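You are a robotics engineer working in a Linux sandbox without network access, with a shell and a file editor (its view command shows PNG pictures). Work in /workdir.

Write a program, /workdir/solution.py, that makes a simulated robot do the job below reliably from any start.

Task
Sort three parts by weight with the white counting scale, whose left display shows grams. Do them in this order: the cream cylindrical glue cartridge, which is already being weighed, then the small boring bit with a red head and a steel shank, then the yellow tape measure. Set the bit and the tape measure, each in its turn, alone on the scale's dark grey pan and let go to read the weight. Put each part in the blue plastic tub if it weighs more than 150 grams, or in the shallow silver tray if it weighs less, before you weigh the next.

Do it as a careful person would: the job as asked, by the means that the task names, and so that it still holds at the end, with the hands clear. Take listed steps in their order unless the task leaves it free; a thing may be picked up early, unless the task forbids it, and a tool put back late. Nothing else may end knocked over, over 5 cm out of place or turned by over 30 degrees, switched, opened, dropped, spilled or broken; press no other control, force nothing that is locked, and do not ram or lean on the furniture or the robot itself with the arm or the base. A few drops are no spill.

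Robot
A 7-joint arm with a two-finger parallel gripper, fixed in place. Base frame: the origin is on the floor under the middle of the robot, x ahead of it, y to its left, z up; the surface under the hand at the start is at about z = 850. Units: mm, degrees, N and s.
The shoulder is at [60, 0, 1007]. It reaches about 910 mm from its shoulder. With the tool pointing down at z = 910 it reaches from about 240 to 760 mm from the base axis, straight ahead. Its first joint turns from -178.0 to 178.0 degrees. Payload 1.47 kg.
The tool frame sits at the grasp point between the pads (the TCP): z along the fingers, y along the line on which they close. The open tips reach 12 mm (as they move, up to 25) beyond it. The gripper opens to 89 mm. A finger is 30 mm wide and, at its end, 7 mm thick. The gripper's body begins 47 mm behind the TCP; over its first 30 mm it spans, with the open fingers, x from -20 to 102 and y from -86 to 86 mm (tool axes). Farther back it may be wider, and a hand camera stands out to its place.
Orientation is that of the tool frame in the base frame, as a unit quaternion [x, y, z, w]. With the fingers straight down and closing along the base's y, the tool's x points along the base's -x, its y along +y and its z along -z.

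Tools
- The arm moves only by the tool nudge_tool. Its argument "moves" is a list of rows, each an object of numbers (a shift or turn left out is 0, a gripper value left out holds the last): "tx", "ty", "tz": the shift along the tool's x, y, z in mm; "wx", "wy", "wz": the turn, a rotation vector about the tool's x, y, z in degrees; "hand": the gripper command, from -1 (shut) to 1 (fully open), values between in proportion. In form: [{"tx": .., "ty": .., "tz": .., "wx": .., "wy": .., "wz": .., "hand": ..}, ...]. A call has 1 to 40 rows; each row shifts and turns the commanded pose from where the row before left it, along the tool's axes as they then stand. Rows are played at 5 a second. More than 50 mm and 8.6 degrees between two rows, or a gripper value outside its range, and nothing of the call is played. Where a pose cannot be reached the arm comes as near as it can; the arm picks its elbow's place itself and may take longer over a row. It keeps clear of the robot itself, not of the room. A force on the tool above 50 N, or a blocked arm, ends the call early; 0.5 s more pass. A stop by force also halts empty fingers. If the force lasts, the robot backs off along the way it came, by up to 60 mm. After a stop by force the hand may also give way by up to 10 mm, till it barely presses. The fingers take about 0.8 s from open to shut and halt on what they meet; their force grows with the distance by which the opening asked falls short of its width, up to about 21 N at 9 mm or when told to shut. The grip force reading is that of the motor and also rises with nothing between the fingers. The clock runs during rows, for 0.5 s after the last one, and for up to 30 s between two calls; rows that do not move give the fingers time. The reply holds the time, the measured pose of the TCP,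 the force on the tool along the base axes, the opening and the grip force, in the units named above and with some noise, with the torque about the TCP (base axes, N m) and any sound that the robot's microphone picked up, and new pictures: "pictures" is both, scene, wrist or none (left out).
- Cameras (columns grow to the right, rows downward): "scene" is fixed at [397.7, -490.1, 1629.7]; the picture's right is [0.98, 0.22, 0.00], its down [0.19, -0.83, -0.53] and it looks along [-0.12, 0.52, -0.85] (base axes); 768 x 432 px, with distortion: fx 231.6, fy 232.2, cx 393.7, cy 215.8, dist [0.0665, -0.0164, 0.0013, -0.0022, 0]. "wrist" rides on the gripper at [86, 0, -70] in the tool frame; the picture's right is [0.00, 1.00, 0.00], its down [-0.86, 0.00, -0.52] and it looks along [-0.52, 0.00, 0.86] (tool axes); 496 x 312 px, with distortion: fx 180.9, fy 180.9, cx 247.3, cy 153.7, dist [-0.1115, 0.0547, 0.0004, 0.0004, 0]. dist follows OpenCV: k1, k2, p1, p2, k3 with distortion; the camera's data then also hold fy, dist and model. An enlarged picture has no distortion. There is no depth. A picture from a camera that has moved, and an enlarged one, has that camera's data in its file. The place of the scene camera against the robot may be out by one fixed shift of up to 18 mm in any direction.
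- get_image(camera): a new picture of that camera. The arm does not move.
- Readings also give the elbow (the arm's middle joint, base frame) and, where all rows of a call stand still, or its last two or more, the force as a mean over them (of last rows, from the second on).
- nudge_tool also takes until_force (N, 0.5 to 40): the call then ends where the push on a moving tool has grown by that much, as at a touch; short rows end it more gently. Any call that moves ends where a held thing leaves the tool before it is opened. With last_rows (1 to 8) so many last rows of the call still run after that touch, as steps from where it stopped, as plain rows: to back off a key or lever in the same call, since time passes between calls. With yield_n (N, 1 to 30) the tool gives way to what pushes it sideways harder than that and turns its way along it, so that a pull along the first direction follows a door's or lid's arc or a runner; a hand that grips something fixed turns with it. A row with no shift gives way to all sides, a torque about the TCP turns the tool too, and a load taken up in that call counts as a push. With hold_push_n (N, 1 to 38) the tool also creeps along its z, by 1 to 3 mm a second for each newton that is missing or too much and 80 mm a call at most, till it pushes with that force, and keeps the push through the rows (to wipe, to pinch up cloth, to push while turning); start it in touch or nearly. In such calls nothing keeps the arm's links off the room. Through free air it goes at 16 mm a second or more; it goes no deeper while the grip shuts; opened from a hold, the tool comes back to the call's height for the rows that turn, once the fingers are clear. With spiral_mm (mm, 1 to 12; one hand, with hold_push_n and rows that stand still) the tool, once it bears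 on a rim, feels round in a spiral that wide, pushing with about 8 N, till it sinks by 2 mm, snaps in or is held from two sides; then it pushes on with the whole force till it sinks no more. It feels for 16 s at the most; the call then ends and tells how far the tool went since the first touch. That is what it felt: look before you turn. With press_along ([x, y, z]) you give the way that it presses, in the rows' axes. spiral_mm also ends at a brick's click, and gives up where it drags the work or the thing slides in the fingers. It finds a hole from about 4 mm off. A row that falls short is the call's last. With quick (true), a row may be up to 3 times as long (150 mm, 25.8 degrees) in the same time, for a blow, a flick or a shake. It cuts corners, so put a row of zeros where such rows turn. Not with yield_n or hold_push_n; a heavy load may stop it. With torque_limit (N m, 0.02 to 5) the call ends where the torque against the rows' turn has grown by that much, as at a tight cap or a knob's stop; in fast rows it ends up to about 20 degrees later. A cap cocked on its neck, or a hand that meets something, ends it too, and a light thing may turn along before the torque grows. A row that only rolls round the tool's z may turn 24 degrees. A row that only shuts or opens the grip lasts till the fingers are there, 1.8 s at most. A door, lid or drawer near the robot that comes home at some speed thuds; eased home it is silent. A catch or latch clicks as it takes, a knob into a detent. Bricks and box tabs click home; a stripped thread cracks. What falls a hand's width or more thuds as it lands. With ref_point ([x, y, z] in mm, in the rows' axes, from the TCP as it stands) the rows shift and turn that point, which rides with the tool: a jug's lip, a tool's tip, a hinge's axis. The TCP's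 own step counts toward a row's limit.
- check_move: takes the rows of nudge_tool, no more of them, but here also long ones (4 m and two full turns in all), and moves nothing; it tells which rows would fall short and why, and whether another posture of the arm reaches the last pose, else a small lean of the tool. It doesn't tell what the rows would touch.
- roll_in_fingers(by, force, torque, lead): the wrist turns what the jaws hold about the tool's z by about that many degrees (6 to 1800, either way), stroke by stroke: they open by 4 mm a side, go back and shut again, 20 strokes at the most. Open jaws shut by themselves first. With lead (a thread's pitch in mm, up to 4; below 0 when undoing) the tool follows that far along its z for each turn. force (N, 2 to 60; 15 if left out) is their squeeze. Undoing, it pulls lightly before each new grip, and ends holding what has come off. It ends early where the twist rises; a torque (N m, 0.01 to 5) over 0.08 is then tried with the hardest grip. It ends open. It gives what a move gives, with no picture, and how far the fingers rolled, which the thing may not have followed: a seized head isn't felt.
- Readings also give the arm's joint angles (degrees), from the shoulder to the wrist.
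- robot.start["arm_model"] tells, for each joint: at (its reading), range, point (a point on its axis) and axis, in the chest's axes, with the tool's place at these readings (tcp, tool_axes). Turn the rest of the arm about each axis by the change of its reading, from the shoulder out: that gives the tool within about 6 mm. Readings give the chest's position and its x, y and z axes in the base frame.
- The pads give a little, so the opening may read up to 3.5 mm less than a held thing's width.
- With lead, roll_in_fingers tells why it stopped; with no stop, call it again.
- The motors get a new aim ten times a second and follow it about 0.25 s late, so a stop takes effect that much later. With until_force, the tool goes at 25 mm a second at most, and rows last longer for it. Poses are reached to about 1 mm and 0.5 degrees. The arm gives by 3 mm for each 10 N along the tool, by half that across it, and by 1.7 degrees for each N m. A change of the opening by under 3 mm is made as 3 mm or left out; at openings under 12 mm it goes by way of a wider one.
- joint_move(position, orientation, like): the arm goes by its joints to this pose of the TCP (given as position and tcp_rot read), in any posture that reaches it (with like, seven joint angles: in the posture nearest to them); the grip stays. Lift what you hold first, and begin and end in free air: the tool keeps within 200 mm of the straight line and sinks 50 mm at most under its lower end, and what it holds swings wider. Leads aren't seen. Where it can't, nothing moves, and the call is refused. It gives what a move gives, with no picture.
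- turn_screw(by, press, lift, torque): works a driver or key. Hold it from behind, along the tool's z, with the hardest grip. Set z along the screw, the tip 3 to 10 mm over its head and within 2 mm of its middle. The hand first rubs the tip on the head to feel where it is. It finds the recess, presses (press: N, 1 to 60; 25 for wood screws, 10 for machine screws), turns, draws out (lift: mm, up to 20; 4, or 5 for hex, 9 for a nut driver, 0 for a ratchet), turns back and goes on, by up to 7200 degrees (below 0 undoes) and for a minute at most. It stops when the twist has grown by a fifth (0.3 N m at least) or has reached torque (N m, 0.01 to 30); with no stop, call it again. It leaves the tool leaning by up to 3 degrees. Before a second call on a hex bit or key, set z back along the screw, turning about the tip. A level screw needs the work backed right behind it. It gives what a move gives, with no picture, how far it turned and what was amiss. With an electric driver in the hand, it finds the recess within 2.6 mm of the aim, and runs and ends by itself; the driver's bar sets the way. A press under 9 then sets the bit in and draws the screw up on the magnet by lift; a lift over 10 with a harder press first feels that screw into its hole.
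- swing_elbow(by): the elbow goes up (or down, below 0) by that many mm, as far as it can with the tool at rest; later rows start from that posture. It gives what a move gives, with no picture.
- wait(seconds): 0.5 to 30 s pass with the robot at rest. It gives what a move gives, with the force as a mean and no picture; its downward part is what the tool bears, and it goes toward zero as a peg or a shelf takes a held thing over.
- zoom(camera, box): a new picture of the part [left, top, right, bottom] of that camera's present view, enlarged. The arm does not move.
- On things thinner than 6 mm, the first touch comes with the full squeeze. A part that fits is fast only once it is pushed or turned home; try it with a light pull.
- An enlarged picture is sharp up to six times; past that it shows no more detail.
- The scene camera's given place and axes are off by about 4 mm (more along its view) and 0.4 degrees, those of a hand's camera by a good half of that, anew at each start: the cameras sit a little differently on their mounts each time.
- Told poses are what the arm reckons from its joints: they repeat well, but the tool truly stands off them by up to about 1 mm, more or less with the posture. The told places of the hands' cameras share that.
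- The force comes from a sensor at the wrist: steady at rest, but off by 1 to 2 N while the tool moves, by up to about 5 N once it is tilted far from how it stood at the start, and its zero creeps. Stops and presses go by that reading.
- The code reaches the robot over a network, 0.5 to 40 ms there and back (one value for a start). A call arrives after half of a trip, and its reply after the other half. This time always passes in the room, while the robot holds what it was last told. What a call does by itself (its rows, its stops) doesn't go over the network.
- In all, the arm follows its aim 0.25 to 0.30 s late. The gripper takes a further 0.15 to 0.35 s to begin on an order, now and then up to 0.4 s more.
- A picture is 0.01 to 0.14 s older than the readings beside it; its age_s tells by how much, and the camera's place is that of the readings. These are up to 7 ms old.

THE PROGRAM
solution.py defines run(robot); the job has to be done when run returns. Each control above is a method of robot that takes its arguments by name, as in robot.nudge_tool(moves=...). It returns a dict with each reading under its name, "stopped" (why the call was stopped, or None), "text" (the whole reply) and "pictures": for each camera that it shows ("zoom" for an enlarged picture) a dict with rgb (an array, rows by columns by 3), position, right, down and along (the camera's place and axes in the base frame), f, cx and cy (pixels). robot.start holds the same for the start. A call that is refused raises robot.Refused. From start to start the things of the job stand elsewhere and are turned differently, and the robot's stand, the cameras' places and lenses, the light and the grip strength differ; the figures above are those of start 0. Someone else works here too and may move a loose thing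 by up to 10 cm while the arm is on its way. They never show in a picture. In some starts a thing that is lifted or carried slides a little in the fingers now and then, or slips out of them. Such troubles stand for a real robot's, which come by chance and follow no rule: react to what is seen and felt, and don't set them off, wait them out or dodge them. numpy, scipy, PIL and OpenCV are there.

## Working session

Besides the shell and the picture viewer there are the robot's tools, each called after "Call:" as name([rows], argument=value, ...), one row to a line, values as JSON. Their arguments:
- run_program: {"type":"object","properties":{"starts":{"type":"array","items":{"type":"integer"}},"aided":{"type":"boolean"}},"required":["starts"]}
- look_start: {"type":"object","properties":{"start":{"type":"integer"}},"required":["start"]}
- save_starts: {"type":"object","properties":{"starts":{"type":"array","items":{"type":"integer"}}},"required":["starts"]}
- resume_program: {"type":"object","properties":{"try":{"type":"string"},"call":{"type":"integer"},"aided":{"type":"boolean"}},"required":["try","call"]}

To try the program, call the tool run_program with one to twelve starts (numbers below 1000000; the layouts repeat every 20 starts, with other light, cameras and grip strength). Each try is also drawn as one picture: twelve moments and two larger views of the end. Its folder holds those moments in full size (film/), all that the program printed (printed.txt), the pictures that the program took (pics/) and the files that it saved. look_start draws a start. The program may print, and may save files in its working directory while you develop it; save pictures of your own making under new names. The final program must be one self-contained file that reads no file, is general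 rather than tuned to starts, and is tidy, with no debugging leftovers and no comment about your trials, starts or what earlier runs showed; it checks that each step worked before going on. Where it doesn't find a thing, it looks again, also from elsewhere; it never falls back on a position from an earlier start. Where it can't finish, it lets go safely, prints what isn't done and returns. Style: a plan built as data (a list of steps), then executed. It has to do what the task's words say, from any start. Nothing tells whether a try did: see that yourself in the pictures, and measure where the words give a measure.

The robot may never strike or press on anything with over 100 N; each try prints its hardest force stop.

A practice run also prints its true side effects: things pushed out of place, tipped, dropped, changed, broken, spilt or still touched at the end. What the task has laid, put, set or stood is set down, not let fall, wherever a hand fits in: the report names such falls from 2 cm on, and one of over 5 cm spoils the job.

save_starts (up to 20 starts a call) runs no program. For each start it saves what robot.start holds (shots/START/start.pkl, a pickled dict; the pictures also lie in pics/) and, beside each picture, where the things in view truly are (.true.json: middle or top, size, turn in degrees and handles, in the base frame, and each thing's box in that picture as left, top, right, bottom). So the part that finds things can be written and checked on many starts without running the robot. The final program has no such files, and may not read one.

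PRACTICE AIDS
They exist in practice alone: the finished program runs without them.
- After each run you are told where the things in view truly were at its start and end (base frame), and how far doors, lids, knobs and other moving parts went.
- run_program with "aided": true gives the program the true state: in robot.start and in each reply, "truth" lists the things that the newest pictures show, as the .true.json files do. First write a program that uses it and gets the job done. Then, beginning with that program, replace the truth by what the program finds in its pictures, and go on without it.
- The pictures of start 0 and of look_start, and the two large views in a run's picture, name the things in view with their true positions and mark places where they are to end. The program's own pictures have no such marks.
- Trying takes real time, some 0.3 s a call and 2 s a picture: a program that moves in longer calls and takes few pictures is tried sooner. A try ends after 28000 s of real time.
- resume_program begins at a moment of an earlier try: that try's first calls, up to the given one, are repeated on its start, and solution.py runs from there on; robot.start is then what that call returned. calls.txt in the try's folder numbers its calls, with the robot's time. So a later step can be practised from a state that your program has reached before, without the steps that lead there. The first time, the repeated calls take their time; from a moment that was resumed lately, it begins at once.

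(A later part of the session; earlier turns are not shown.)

Call:
run_program(starts=[2404,2808,5,86])

```text
start 2404: the program ran to its end; ended at 316 s after 162 calls; force stops 0; side effects: none; picture: runs/036_start2404/film.png
truly, at the start (base frame, mm): glue cartridge middle [660.0, 63.0, 966.0], turned -50.0 degrees; picking tub middle [670.0, -230.0, 885.0], turned 180.0 degrees; hinge boring bit middle [459.0, 223.0, 881.0], turned 100.0 degrees; drip tray middle [437.0, -649.0, 870.0], turned -129.0 degrees; tape measure middle [381.0, -308.0, 867.0], turned 118.0 degrees
truly, at the end (base frame, mm): glue cartridge middle [620.0, -231.0, 884.0], turned -77.0 degrees; picking tub middle [670.0, -230.0, 885.0], turned 180.0 degrees; hinge boring bit middle [438.0, -648.0, 885.0], turned 131.0 degrees; scale pan top [690.0, 50.0, 936.0], turned -90.0 degrees; drip tray middle [437.0, -649.0, 870.0], turned -129.0 degrees; tape measure middle [720.0, -231.0, 871.0], turned -142.0 degrees; piece weight dial middle [438.0, -50.0, 895.0], turned to -0.0 degrees (shut -60.0, open 60.0); scale pan middle [690.0, 50.0, 930.0], slid to -0.0 (shut -2.0, open 8.0); tare button middle [490.0, 140.0, 944.0], slid to -0.0 (shut 0.0, open 4.0)
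truly, parts that move: piece weight dial turns from -60 (shut) to 60 (open) degrees: -0 at the start, -0 to -0 on the way, -0 at the end; scale pan slides from -2 (shut) to 8 (open) mm: 0.2 at the start, -0 to 0.4 on the way, -0 at the end; tare button slides from 0 (shut) to 4 (open) mm: -0 at the start, -0 to -0 on the way, -0 at the end; print button slides from 0 (shut) to 4 (open) mm: -0 at the start, -0 to -0 on the way, -0 at the end; printer lid turns from 0 (shut) to 95 (open) degrees: -0 at the start, -0 to -0 on the way, -0 at the end; third bottom third small parts cabinet drawer slides from 0 (shut) to 125 (open) mm: 0 at the start, 0 to 0 on the way, 0 at the end; third bottom right small parts cabinet drawer slides from 0 (shut) to 125 (open) mm: 0 at the start, 0 to 0 on the way, 0 at the end
glue cartridge: 197 g, for the tub
boring bit: 90 g, for the tray
tape measure: 200 g, for the tub

start 2808: the program ran to its end; ended at 292 s after 158 calls; force stops 0; side effects: none; picture: runs/036_start2808/film.png
truly, at the start (base frame, mm): glue cartridge middle [786.0, 86.0, 966.0], turned 30.0 degrees; picking tub middle [670.0, -180.0, 885.0], turned -180.0 degrees; hinge boring bit middle [390.0, 424.0, 881.0], turned -119.0 degrees; scale pan top [690.0, 100.0, 936.0], turned -90.0 degrees; drip tray middle [598.0, -411.0, 870.0], turned -69.0 degrees; tape measure middle [471.0, -121.0, 867.0], turned -33.0 degrees; tare button middle [490.0, 190.0, 944.0], slid to -0.0 (shut 0.0, open 4.0); piece weight dial middle [438.0, 0.0, 895.0], turned to -0.0 degrees (shut -60.0, open 60.0)
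truly, at the end (base frame, mm): glue cartridge middle [721.0, -176.0, 884.0], turned 22.0 degrees; picking tub middle [670.0, -180.0, 885.0], turned -180.0 degrees; hinge boring bit middle [598.0, -409.0, 885.0], turned 148.0 degrees; scale pan top [690.0, 100.0, 936.0], turned -90.0 degrees; drip tray middle [598.0, -411.0, 870.0], turned -69.0 degrees; tape measure middle [631.0, -176.0, 871.0], turned 42.0 degrees; piece weight dial middle [438.0, 0.0, 895.0], turned to -0.0 degrees (shut -60.0, open 60.0); scale pan middle [690.0, 100.0, 930.0], slid to -0.0 (shut -2.0, open 8.0); counting scale middle [650.0, 100.0, 894.0], turned -90.0 degrees; tare button middle [490.0, 190.0, 944.0], slid to -0.0 (shut 0.0, open 4.0)
truly, parts that move: tare button slides from 0 (shut) to 4 (open) mm: -0 at the start, -0 to -0 on the way, -0 at the end; piece weight dial turns from -60 (shut) to 60 (open) degrees: -0 at the start, -0 to -0 on the way, -0 at the end; scale pan slides from -2 (shut) to 8 (open) mm: 0.2 at the start, -0 to 0.3 on the way, -0 at the end; print button slides from 0 (shut) to 4 (open) mm: -0 at the start, -0 to -0 on the way, -0 at the end; printer lid turns from 0 (shut) to 95 (open) degrees: -0 at the start, -0 to -0 on the way, -0 at the end; third bottom third small parts cabinet drawer slides from 0 (shut) to 125 (open) mm: 0 at the start, 0 to 0 on the way, 0 at the end; third bottom right small parts cabinet drawer slides from 0 (shut) to 125 (open) mm: 0 at the start, 0 to 0 on the way, 0 at the end; third bottom second small parts cabinet drawer slides from 0 (shut) to 125 (open) mm: 0 at the start, 0 to 0 on the way, 0 at the end
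glue cartridge: 197 g, for the tub
boring bit: 90 g, for the tray
tape measure: 200 g, for the tub

start 5: the program ran to its end; ended at 311 s after 164 calls; force stops 0; side effects: none; picture: runs/036_start5/film.png
truly, at the start (base frame, mm): glue cartridge middle [543.0, 112.0, 966.0], turned -134.0 degrees; picking tub middle [620.0, -130.0, 885.0], turned -180.0 degrees; hinge boring bit middle [429.0, 454.0, 881.0], turned -177.0 degrees; scale pan top [640.0, 150.0, 936.0], turned -90.0 degrees; drip tray middle [526.0, -430.0, 870.0], turned 50.0 degrees; tape measure middle [337.0, -1.0, 867.0], turned -58.0 degrees; tare button middle [440.0, 240.0, 944.0], slid to -0.0 (shut 0.0, open 4.0); piece weight dial middle [388.0, 50.0, 895.0], turned to -0.0 degrees (shut -60.0, open 60.0); print button middle [554.0, 465.0, 931.0], slid to -0.0 (shut 0.0, open 4.0); scale pan middle [640.0, 150.0, 930.0], slid to 0.2 (shut -2.0, open 8.0); counting scale middle [600.0, 150.0, 894.0], turned -90.0 degrees
truly, at the end (base frame, mm): glue cartridge middle [671.0, -130.0, 884.0], turned -160.0 degrees; picking tub middle [620.0, -130.0, 885.0], turned -180.0 degrees; hinge boring bit middle [528.0, -430.0, 885.0], turned 79.0 degrees; scale pan top [640.0, 150.0, 936.0], turned -90.0 degrees; drip tray middle [526.0, -430.0, 870.0], turned 50.0 degrees; tape measure middle [582.0, -129.0, 871.0], turned 137.0 degrees; piece weight dial middle [388.0, 50.0, 895.0], turned to -0.0 degrees (shut -60.0, open 60.0); scale pan middle [640.0, 150.0, 930.0], slid to -0.0 (shut -2.0, open 8.0)
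truly, parts that move: tare button slides from 0 (shut) to 4 (open) mm: -0 at the start, -0 to -0 on the way, -0 at the end; piece weight dial turns from -60 (shut) to 60 (open) degrees: -0 at the start, -0 to -0 on the way, -0 at the end; print button slides from 0 (shut) to 4 (open) mm: -0 at the start, -0 to -0 on the way, -0 at the end; scale pan slides from -2 (shut) to 8 (open) mm: 0.2 at the start, -0 to 0.2 on the way, -0 at the end; third bottom right small parts cabinet drawer slides from 0 (shut) to 125 (open) mm: 0 at the start, 0 to 0 on the way, 0 at the end; third bottom third small parts cabinet drawer slides from 0 (shut) to 125 (open) mm: 0 at the start, 0 to 0 on the way, 0 at the end; third third right small parts cabinet drawer slides from 0 (shut) to 125 (open) mm: 0 at the start, 0 to 0 on the way, 0 at the end; printer lid turns from 0 (shut) to 95 (open) degrees: -0 at the start, -0 to -0 on the way, -0 at the end
glue cartridge: 197 g, for the tub
boring bit: 90 g, for the tray
tape measure: 200 g, for the tub

start 86: the program ran to its end; ended at 283 s after 153 calls; force stops 0; side effects: none; picture: runs/036_start86/film.png
truly, at the start (base frame, mm): glue cartridge middle [741.0, 191.0, 966.0], turned -136.0 degrees; picking tub middle [674.0, -165.0, 885.0], turned 12.0 degrees; hinge boring bit middle [492.0, 523.0, 881.0], turned -44.0 degrees; scale pan top [740.0, 150.0, 936.0], turned -90.0 degrees; drip tray middle [570.0, -503.0, 870.0], turned 171.0 degrees; tape measure middle [464.0, -320.0, 867.0], turned 27.0 degrees; piece weight dial middle [488.0, 50.0, 895.0], turned to -0.0 degrees (shut -60.0, open 60.0); tare button middle [540.0, 240.0, 944.0], slid to -0.0 (shut 0.0, open 4.0)
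truly, at the end (base frame, mm): glue cartridge middle [627.0, -174.0, 884.0], turned -162.0 degrees; picking tub middle [674.0, -165.0, 885.0], turned 12.0 degrees; hinge boring bit middle [572.0, -501.0, 885.0], turned -135.0 degrees; scale pan top [740.0, 150.0, 936.0], turned -90.0 degrees; drip tray middle [570.0, -503.0, 870.0], turned 171.0 degrees; tape measure middle [713.0, -156.0, 871.0], turned 57.0 degrees; piece weight dial middle [488.0, 50.0, 895.0], turned to -0.0 degrees (shut -60.0, open 60.0)
truly, parts that move: piece weight dial turns from -60 (shut) to 60 (open) degrees: -0 at the start, -0 to -0 on the way, -0 at the end; tare button slides from 0 (shut) to 4 (open) mm: -0 at the start, -0 to -0 on the way, -0 at the end; scale pan slides from -2 (shut) to 8 (open) mm: 0.2 at the start, -0 to 0.2 on the way, -0 at the end; print button slides from 0 (shut) to 4 (open) mm: -0 at the start, -0 to -0 on the way, -0 at the end; printer lid turns from 0 (shut) to 95 (open) degrees: -0 at the start, -0 to -0 on the way, -0 at the end; third bottom third small parts cabinet drawer slides from 0 (shut) to 125 (open) mm: 0 at the start, 0 to 0 on the way, 0 at the end; third bottom second small parts cabinet drawer slides from 0 (shut) to 125 (open) mm: 0 at the start, 0 to 0 on the way, 0 at the end; gauge plunger slides from 0 (shut) to 45 (open) mm: -0 at the start, -0 to -0 on the way, -0 at the end
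glue cartridge: 197 g, for the tub
boring bit: 90 g, for the tray
tape measure: 200 g, for the tub
```

```bash
cd /workdir; ls; ls dev; wc -l dev/main.py; awk 'length>120' dev/main.py | wc -l; cmp dev/main.py dev/main_v8.py && echo same
```

```text
dev
pics
runs
shots
solution.py
start0
after.py
col.py
col2.py
data.py
drop.py
drop2.py
evalshots.py
flip.py
fromdir.py
geo.py
glyphs.py
glyphs.txt
kin.py
lg.sh
light.py
main.py
main_v1.py
main_v2.py
main_v3.py
main_v4.py
main_v5.py
main_v6.py
main_v7.py
main_v8.py
mk.sh
probe_base.py
probe_hand.py
probe_stand.py
replay.py
sheet.py
summ.py
t_2404.py
t_a.py
t_cal.py
t_cal2.py
t_dbg.py
t_dbg2.py
t_mast.py
t_near.py
t_ocr.py
t_per.py
t_st.py
wrap.py
1520 dev/main.py
20
same
```

```bash
cd /workdir; sed -n 1,520p dev/main.py
```

```text
"""Weigh three parts on the counting scale and sort them into the tub or the tray.

Things are found by colour and located by fitting their known shapes to the
outlines in the pictures.  A height map of the bench guides the hand.  Units are
mm, degrees, N and g.  A thing's pose is (x, y, height it rests on, yaw).
"""
from dataclasses import dataclass, replace
from itertools import cycle, product

import cv2
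import numpy as np
from scipy.ndimage import map_coordinates
from scipy.optimize import least_squares
from scipy.spatial.transform import Rotation

PLAN = [
    ("survey", None),
    ("weigh", "glue cartridge"),
    ("sort", "glue cartridge"),
    ("weigh", "boring bit"),
    ("sort", "boring bit"),
    ("weigh", "tape measure"),
    ("sort", "tape measure"),
    ("confirm", None),
]
LIMIT_GRAMS = 150
ATTEMPTS = 12
TIGHT = 10            # a grip that costs more than this calls for a look round
SURE = 0.8            # an outline that matches this well leaves no doubt

BENCH_Z = 850.0
SHOULDER = np.array([60.0, 0.0, 1007.0])
REACH = 900.0
UPPER_ARM, FOREARM, FOREARM_CRANK = 298.0, 351.0, 12.7
WRIST_LENGTH, WRIST_OFFSET = 247.0, 76.0
MAST = np.array([-110.0, 172.0])  # the post on the robot's stand, behind the arm
MIN_ELBOW_ROOM = 120.0
CAMERA_IN_TOOL = np.array([86.0, 0.0, -70.0])
CAMERA_LEAN = 31.0
MOUNT_PLAY = np.array([2.5, 2.5, 3.5, 0.25, 0.25, 0.25])
FULL_OPENING = 89.0
RELEASE = 18.0
MAX_TWIST = 138.0
MIN_DROOP = 12.0
FREE_Z = BENCH_Z + 340
PITCHES = (0, 10, 20, 30, 40, 50)
UP = np.array([0.0, 0.0, 1.0])
# The gripper's body, its plug and the camera, as (x0, x1, half width, z0, z1) in tool axes.
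HAND_BOXES = ((-22, 27, 50, -70, -46), (-27, 32, 52, -130, -70), (-58, -27, 22, -130, -81), (27, 107, 20, -100, -64))


class Setback(Exception):
    """A move did not work out; look again and retry."""


class GiveUp(Exception):
    """The step cannot be finished."""


# ------------------------------------------------------------------ shapes

def heading(angle):
    return np.array([np.cos(np.radians(angle)), np.sin(np.radians(angle)), 0.0])


def wrap(angle):
    return (angle + 180.0) % 360.0 - 180.0


def azimuth(point):
    return np.degrees(np.arctan2(point[1] - SHOULDER[1], point[0] - SHOULDER[0]))


def corner_angle(a, b, opposite):
    """The angle between two sides of a triangle, in radians."""
    return np.arccos(np.clip((a * a + b * b - opposite * opposite) / (2 * a * b), -1, 1))


def frame(yaw):
    return np.array([heading(yaw), heading(yaw + 90), UP])


def to_base(points, pose):
    return np.asarray(points, float) @ frame(pose[3]) + pose[:3]


def to_local(points, pose):
    return (np.asarray(points, float) - pose[:3]) @ frame(pose[3]).T


def circle(radius, x=0.0, y=0.0):
    return np.array([heading(a)[:2] * radius + (x, y) for a in range(0, 360, 15)])


def rectangle(x0, x1, y0, y1, corner=0.0):
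    points = [(x0 + corner, y0 + corner), (x1 - corner, y0 + corner),
              (x1 - corner, y1 - corner), (x0 + corner, y1 - corner)]
    return np.vstack([circle(corner, *p) for p in points]) if corner else np.array(points, float)


def prism(outline, z0, z1):
    return np.array([(x, y, z) for z in (z0, z1) for x, y in outline])


def on_side(outline, thickness):
    """A prism lying with its axis along y."""
    return np.array([(x, y, z - outline[:, 1].min())
                     for y in (-thickness / 2, thickness / 2) for x, z in outline])


@dataclass(frozen=True)
class Hold:
    """One way to take a part between the pads."""
    height: float         # of the contact over the surface
    width: float
    headings: tuple = ()  # usable hand yaws relative to the part's; empty for any
    penalty: float = 0
    depth: float = 0      # of the contact beyond the TCP
    shift: float = 0      # of the pads, sideways
    spare: float = 28     # the fingers open this much wider than the part

    @property
    def opening(self):
        return min(self.width + self.spare, FULL_OPENING)

    def variants(self):
        """This hold, and less comfortable forms of it for tight spots."""
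        return [replace(self, shift=shift, spare=self.spare - less, penalty=self.penalty + abs(shift) + less / 2)
                for shift, less in product((0, -7, 7), (0, 14))]

    def pose(self, foot, yaw, pitch):
        """The hand round a part that stands at a point, drawn back until its tips clear the surface."""
        (across, _, along), lean = HandPose(foot, yaw, pitch).axes, np.radians(pitch)
        offset = UP * self.height + across * self.shift - along * self.depth
        room = offset[2] - tip_reach(self.width) * np.cos(lean) - 15 * np.sin(lean) - 3.5
        return HandPose(foot + offset + along * min(room, 0) / np.cos(lean), yaw, pitch)


@dataclass(frozen=True, eq=False)
class Stance:
    """One way in which a part can rest, and how to grip it then."""
    body: np.ndarray      # corners of the coloured body
    radius: float         # room that the whole part takes
    height: float
    yaw_period: int       # turn after which it looks the same; 0 if round
    holds: tuple

    @property
    def bounds(self):
        return np.vstack([self.body, prism(circle(min(self.radius, 31)), 0, self.height)])

    def solid(self, z0, z1):
        """Points throughout the room that the part takes between two heights."""
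        return np.vstack([prism(circle(self.radius * share), z0, z1) for share in (0.1, 0.55, 1)])

    def longest_slide(self, hold):
        """How far the part can slide down in the fingers and still be held."""
        return self.height - hold.height - hold.depth + tip_reach(hold.width)

    def hanging(self, hold):
        """The room that the part needs when it is carried, with a slide allowed for."""
        return self.solid(min(15 - self.longest_slide(hold), -15), self.height)


def around(sides, most):
    return tuple(side + off for side in sides for off in range(-most, most + 1, 12))


TAPE_OUTLINE = np.vstack([circle(31.5), [(32.5, -32.5)]])
ENDS, FLANKS = (0, 180), (90, 270)
OFF_TAPE_CORNER = tuple(side + off for side in FLANKS for off in range(0, 91, 15))
PART_COLOURS = {"glue cartridge": "cream", "boring bit": "red", "tape measure": "yellow"}
# Each part upright, and fallen on its side.
STANCES = {
    "glue cartridge": (
        Stance(prism(circle(31), 0, 60), 31, 60, 0, (Hold(38, 62), Hold(48, 62, penalty=3))),
        Stance(on_side(circle(31), 60), 43, 62, 180, (Hold(34, 61, around(ENDS + FLANKS, 24)),
                                                      Hold(34, 61, around(ENDS + FLANKS, 24), 5, depth=10)))),
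    "boring bit": (
        Stance(prism(circle(17.5), 0, 10), 18, 62, 0, (Hold(46, 10), Hold(60, 10, penalty=4))),
        Stance(on_side(circle(17.5), 12), 50, 35, 180, (Hold(17, 35, around(FLANKS, 12)),
                                                        Hold(30, 10, around(ENDS, 24), 10, depth=18)))),
    "tape measure": (
        Stance(prism(TAPE_OUTLINE, 1, 32), 44, 34, 360, (Hold(18, 65, OFF_TAPE_CORNER),
                                                         Hold(18, 65, around(ENDS + FLANKS, 12), 5),
                                                         Hold(22, 65, around(ENDS + FLANKS, 24), 22, depth=12))),
        Stance(on_side(TAPE_OUTLINE, 32), 40, 64, 360, (Hold(42, 33, around(ENDS, 24)),
                                                        Hold(34, 65, around(FLANKS, 24), 4, depth=6)))),
}


@dataclass(frozen=True, eq=False)
class Station:
    """A box-like thing that parts are set on or in."""
    colour: str
    body: np.ndarray
    size: tuple
    height: float
    floor: tuple          # (x0, x1, y0, y1) of the surface that takes parts
    floor_height: float
    flare: float          # how far the walls lean out
    best_spots: tuple


STATIONS = {
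    "scale": Station("grey", np.vstack([prism(rectangle(-200, -115, -138, 138), 8, 86),
                                        prism(rectangle(-110, 190, -135, 135), 8, 86)]),
                     (392, 276), 86, (-110, 190, -135, 135), 86, 0, ((0, 0),)),
    "tub": Station("blue", np.vstack([prism(rectangle(-132, 132, -97, 97, 33), 66, 70),
                                      prism(rectangle(-116, 116, -81, 81, 25), 0, 1)]),
                   (264, 194), 70, (-110, 110, -76, 76), 4, 12, ((-50, 0), (50, 0))),
    "tray": Station("grey", prism(rectangle(-100, 100, -80, 80), 0, 40),
                    (200, 160), 40, (-94, 94, -74, 74), 3, 0, ((-30, 0), (0, 0), (30, 0))),
}
BINS = ("tub", "tray")
# Features of the scale in its own frame; its front faces -x.
TARE_BUTTON = prism(circle(12.5, -160, 90), 88, 100)
DIAL = prism(rectangle(-230, -198, -122, -78), 25, 66)
GRAMS_WINDOW = np.array([(-200, 127, 65.5), (-200, 41, 65.5), (-200, 41, 35.5), (-200, 127, 35.5)])
DISPLAYS = prism(rectangle(-203, -197, -58, 131), 31, 70)
HOUSING_END = -115.0


@dataclass
class Sighting:
    stance: Stance
    pose: np.ndarray
    match: float

    @property
    def middle(self):
        return self.pose[:3] + UP * self.stance.height / 2

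    def width_along(self, direction):
        return np.ptp(to_base(self.stance.body, self.pose) @ direction)

    def agrees(self, other):
        period = min(self.stance.yaw_period, 180)
        turn = period and abs((self.pose[3] - other.pose[3] + period / 2) % period - period / 2)
        return self.stance is other.stance and np.linalg.norm(self.middle - other.middle) < 5 and turn < 15


def best_of(sightings):
    return max(filter(None, sightings), key=lambda sighting: sighting.match, default=None)


@dataclass
class Visit:
    """How the hand comes to a spot, to take a part or to leave one."""
    cost: float
    hold: Hold
    spot: np.ndarray
    pose: "HandPose"
    hover: "HandPose"


@dataclass
class Load:
    """A part in the fingers."""
    name: str
    part: Sighting        # as it stood before
    grip: Visit
    width: float

    @property
    def body(self):
        """Corners of the room that it needs, in tool axes."""
        corners = self.grip.spot + self.part.stance.hanging(self.grip.hold)
        return (corners - self.grip.pose.position) @ self.grip.pose.axes.T


# -------------------------------------------------------------------- hand

@dataclass(frozen=True, eq=False)
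class HandPose:
    """TCP position, heading of the camera side, and lean of the fingers toward it."""
    position: np.ndarray
    yaw: float
    pitch: float

    @property
    def axes(self):
        out, lean = heading(self.yaw), np.radians(self.pitch)
        return np.array([out * np.cos(lean) + UP * np.sin(lean), heading(self.yaw - 90),
                         out * np.sin(lean) - UP * np.cos(lean)])

    @property
    def twist(self):
        return wrap(self.yaw - azimuth(self.position))

    def at_height(self, z):
        return replace(self, position=np.array([*self.position[:2], z]))

    def further_out(self, distance):
        return replace(self, position=self.position + distance * heading(azimuth(self.position)))

    def carry(self, points):
        return points @ self.axes + self.position

    def resembles(self, other):
        return (np.linalg.norm((self.position - other.position)[:2]) < 15
                and abs(wrap(self.yaw - other.yaw)) < 25 and abs(self.pitch - other.pitch) < 15)

    def wrist(self):
        """The wrist joint, as seen from the shoulder."""
        axis = self.axes[2]
        flange = self.position - WRIST_LENGTH * axis - SHOULDER
        outward = flange - (flange @ axis) * axis
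        return flange - WRIST_OFFSET * outward / max(np.linalg.norm(outward), 1)

    def stretch(self):
        return np.linalg.norm(self.wrist())

    def droop(self):
        """How far the hand points below the forearm when the elbow is up; near zero the wrist may flip over."""
        wrist, stretch = self.wrist(), self.stretch()
        slope = np.arcsin(wrist[2] / stretch) - corner_angle(stretch, FOREARM, UPPER_ARM) - np.radians(FOREARM_CRANK)
        below = np.sin(slope) * heading(azimuth(SHOULDER + wrist)) - np.cos(slope) * UP
        return np.degrees(np.arcsin(below @ self.axes[2]))

    def elbow_room(self):
        """How far the elbow stays from the mast when it is up."""
        wrist, stretch = self.wrist(), self.stretch()
        rise = np.arcsin(wrist[2] / stretch) + corner_angle(stretch, UPPER_ARM, FOREARM)
        elbow = SHOULDER + UPPER_ARM * np.cos(rise) * heading(azimuth(SHOULDER + wrist))
        return np.linalg.norm(elbow[:2] - MAST)

    def in_reach(self):
        return 230 < self.stretch() < 636 and abs(self.twist) <= MAX_TWIST and self.elbow_room() > MIN_ELBOW_ROOM


def lookout(angle):
    """A pose high over the bench with a wide view of it."""
    return HandPose(np.array([*SHOULDER[:2], FREE_Z]) + 465 * heading(angle), angle, 35)


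def tip_reach(opening):
    """How far the finger tips stand out beyond the TCP."""
    return 25 - 13 * (max(opening - 10, 0) / 79) ** 2


def finger_blocks(opening):
    """Corners of the convex pieces of both fingers, in tool axes."""
    half, tip, spread = opening / 2, tip_reach(opening), opening / FULL_OPENING
    knuckle_y, knuckle_z = 60 + 26 * spread, -44 - 16 * spread
    finger = [(half, tip), (half + 8, tip), (half + 15, tip - 12), (half + 15, tip - 46), (half, tip - 46)]
    link = [(half + 15, tip - 39), (knuckle_y - 4, knuckle_z + 8), (knuckle_y, knuckle_z - 6),
            (50, -85), (half / 2, -47)]
    return [np.array([(x, side * y, z) for x in (-width, width) for y, z in profile])
            for side in (-1, 1) for profile, width in ((finger, 15), (link, 13))]


def hand_points(opening):
    """Points on the hand and the wrist, in tool axes."""
    points = [prism(circle(radius), z, z) for radius, z in ((45, -140), (50, -180), (90, -200), (125, -220))]
    for block in finger_blocks(opening):
        for face in np.split(block, 2):
            edge = np.vstack([np.linspace(a, b, 4, endpoint=False) for a, b in zip(face, np.roll(face, -1, 0))])
            points += [edge, edge * (0, 1, 1)]
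    for x0, x1, y, z0, z1 in HAND_BOXES:
        xs, ys, zs = (np.linspace(a, b, 2 + (b - a) // 14) for a, b in ((x0, x1), (-y, y), (z0, z1)))
        points.append([(u, v, w) for u in xs for v in ys for w in zs if w == z1 or u == x0 or u == x1 and abs(v) == y])
    return np.unique(np.vstack(points).round(1), axis=0)


def closing_points(hold):
    """Points on the open hand and in the room that its pads sweep as they close."""
    ys = np.linspace(-hold.opening / 2, hold.opening / 2, 15)
    return np.vstack([hand_points(hold.opening), [(x, y, tip_reach(hold.width)) for x in (-15, 0, 15) for y in ys]])


# ------------------------------------------------------------------ vision

def chroma(rgb):
    """Log red/green and log blue/green, which shading leaves alone, and the brightness."""
    smooth = cv2.GaussianBlur(rgb.astype(np.float32), (0, 0), 0.8) + 3
    return np.log(smooth[..., 0] / smooth[..., 1]), np.log(smooth[..., 2] / smooth[..., 1]), smooth.max(2)


def wood_chroma(rgb):
    """The bench's colour in this picture, as the reference for the camera's colour cast."""
    a, b, bright = chroma(rgb)
    orange = (a > 0.1) & (a < 0.42) & (b < -0.18) & (b > -0.65) & (bright > 70) & (bright < 250)
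    if orange.sum() < 500:
        raise GiveUp("the bench is not in view")
    centre = np.median(a[orange]), np.median(b[orange])
    for _ in range(4):
        near = orange & (abs(a - centre[0]) < 0.05) & (abs(b - centre[1]) < 0.08)
        centre = a[near].mean(), b[near].mean()
    return centre


def disc(radius):
    return cv2.getStructuringElement(cv2.MORPH_ELLIPSE, (2 * radius + 1,) * 2)


def signed_distance(mask):
    """Distance to the mask's edge in cells, negative inside."""
    mask = mask.astype(np.uint8)
    outside = cv2.distanceTransform(1 - mask, cv2.DIST_L2, 5)
    inside = cv2.distanceTransform(mask, cv2.DIST_L2, 5)
    return np.where(mask, 0.5 - np.minimum(inside, 1e4), np.minimum(outside, 1e4) - 0.5)


def sample(image, pixels, interpolation=cv2.INTER_LINEAR):
    grid = np.atleast_3d(pixels.T).T.astype(np.float32) if pixels.ndim == 2 else pixels.astype(np.float32)
    values = cv2.remap(image, grid, None, interpolation, borderMode=cv2.BORDER_REPLICATE)
    return values[0] if pixels.ndim == 2 else values


class Camera:
    """The geometry of one picture."""

    def __init__(self, picture):
        self.rgb = np.ascontiguousarray(picture["rgb"])
        self.shape = self.rgb.shape[:2]
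        self.origin = np.array(picture["position"], float)
        self.axes = np.array([picture[key] for key in ("right", "down", "along")], float)
        self.told = self.origin, self.axes
        self.focal = np.array([picture["f"], picture.get("fy", picture["f"])], float)
        self.centre = np.array([picture["cx"], picture["cy"]], float)
        self.distortion = np.array(picture.get("dist", np.zeros(5)), float)

    def remount(self, correction):
        """Correct the told place by a shift and a turn in the camera's own axes."""
        origin, axes = self.told
        self.origin = origin + correction[:3] @ axes
        self.axes = Rotation.from_rotvec(correction[3:], degrees=True).as_matrix().T @ axes
        return self

    def pinhole(self, points):
        local = (points - self.origin) @ self.axes.T
        return local[..., :2] / np.maximum(local[..., 2:], 1e-3)

    def project(self, points):
        flat = self.pinhole(points)
        x, y = flat[..., 0], flat[..., 1]
        k1, k2, p1, p2, _ = self.distortion
        r2 = x * x + y * y
        near = np.minimum(r2, 4.5)
        gain = 1 + near * (k1 + k2 * near)
        slant = near / np.maximum(r2, 1e-9)
        bent = np.stack([x * gain + slant * (2 * p1 * x * y + p2 * (r2 + 2 * x * x)),
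                         y * gain + slant * (2 * p2 * x * y + p1 * (r2 + 2 * y * y))], -1)
        return np.clip(bent * self.focal + self.centre, -5000, 5000)

    def on_level(self, pixel, z):
        """Where a pixel's ray meets a level, or None."""
        stop = (cv2.TERM_CRITERIA_COUNT, 30, 0)
        bent = ((np.array(pixel, float) - self.centre) / self.focal).reshape(1, 1, 2)
        flat = cv2.undistortPointsIter(bent, np.eye(3), self.distortion, None, None, stop).ravel()
        ray = np.append(flat, 1) @ self.axes
        return self.origin + ray * (z - self.origin[2]) / ray[2] if ray[2] < -0.1 else None

    def pixel_size(self, point):
        return max((point - self.origin) @ self.axes[2], 20.0) / self.focal[0]

    def outline(self, corners, count=72):
        """Points along a convex body's outline, and their outward normals in the picture."""
        flat = self.pinhole(corners)
        order = cv2.convexHull(flat.astype(np.float32), returnPoints=False).ravel()
        edges = flat[np.roll(order, -1)] - flat[order]
        lengths = np.linalg.norm(edges, axis=1) + 1e-9
        ends = np.cumsum(lengths)
        marks = (np.arange(count) + 0.5) / count * ends[-1]
        index = np.searchsorted(ends, marks)
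        left = ((ends[index] - marks) / lengths[index])[:, None]
        points = corners[order[index]] * left + corners[np.roll(order, -1)[index]] * (1 - left)
        return points, edges[index, ::-1] * (1, -1) / lengths[index, None]

    def cover(self, corners):
        """Mask of the pixels that a convex body covers."""
        mask = np.zeros(self.shape, np.uint8)
        if ((corners - self.origin) @ self.axes[2]).min() > 5:
            polygon = self.project(self.outline(corners, 200)[0])
            cv2.fillPoly(mask, [polygon.round().astype(np.int32)], 1)
        return mask > 0


class View(Camera):
    """A picture sorted into colours, less what the hand and its load hide."""

    def __init__(self, picture, wood, hiding=()):
        super().__init__(picture)
        a, b, bright = chroma(self.rgb)
        a, b, lit = a - wood[0], b - wood[1], bright > 38
        sallow = -(a + 0.62 * b)
        warm = lit & (b < 0.17) & (b > -0.2)
        # Overexposure clips red first, so wood pales to cream; such glare is wood if it runs into wood.
        glare = warm & (bright > 247) & (sallow > -0.06)
        _, labels = cv2.connectedComponents(glare.view(np.uint8))
        seeds = cv2.erode((glare & (a > -0.07)).view(np.uint8), disc(1)) > 0
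        tan = (warm & (abs(sallow) < 0.06)) | np.isin(labels, np.unique(labels[seeds]))
        yellow = lit & ~glare & (sallow > 0.1) & ((b < -0.17) | ((a < -0.175) & (b < 0.08)))
        # Dark glossy things mirror the bench's hue, but not its brightness.
        wood_level = max(np.percentile(bright[tan], 75), 150) if tan.any() else 255
        self.colours = {
            "tan": tan,
            "wood": tan & (bright > 0.62 * wood_level),
            "cream": warm & (sallow > 0.06) & ~yellow & ~tan,
            "yellow": yellow,
            "red": lit & (sallow < -0.25) & (b < 0.38) & (a > 0.12),
            "blue": (a < -0.38) & (b > 0.52),
            "grey": (b >= 0.17) & (b < 0.52) & (a < 0.0) & (a > -0.42),
        }
        hidden = np.zeros(self.shape, np.uint8)
        for corners in hiding:
            hidden |= self.cover(corners)
        if hiding:
            hidden[int(0.88 * self.shape[0]):] = 1
        self.open = np.pad(cv2.dilate(hidden, disc(7))[2:-2, 2:-2] == 0, 2)

    def sees(self, pixels):
        return sample(self.open.view(np.uint8), pixels, cv2.INTER_NEAREST) > 0


def fit(pose, targets, tolerance, free=(0, 1, 3)):
    """Vary the free entries of a pose until its bodies' outlines lie on the edges of their masks.

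    A target is (view, signed distance to the mask, corners, lowest height that counts).
```

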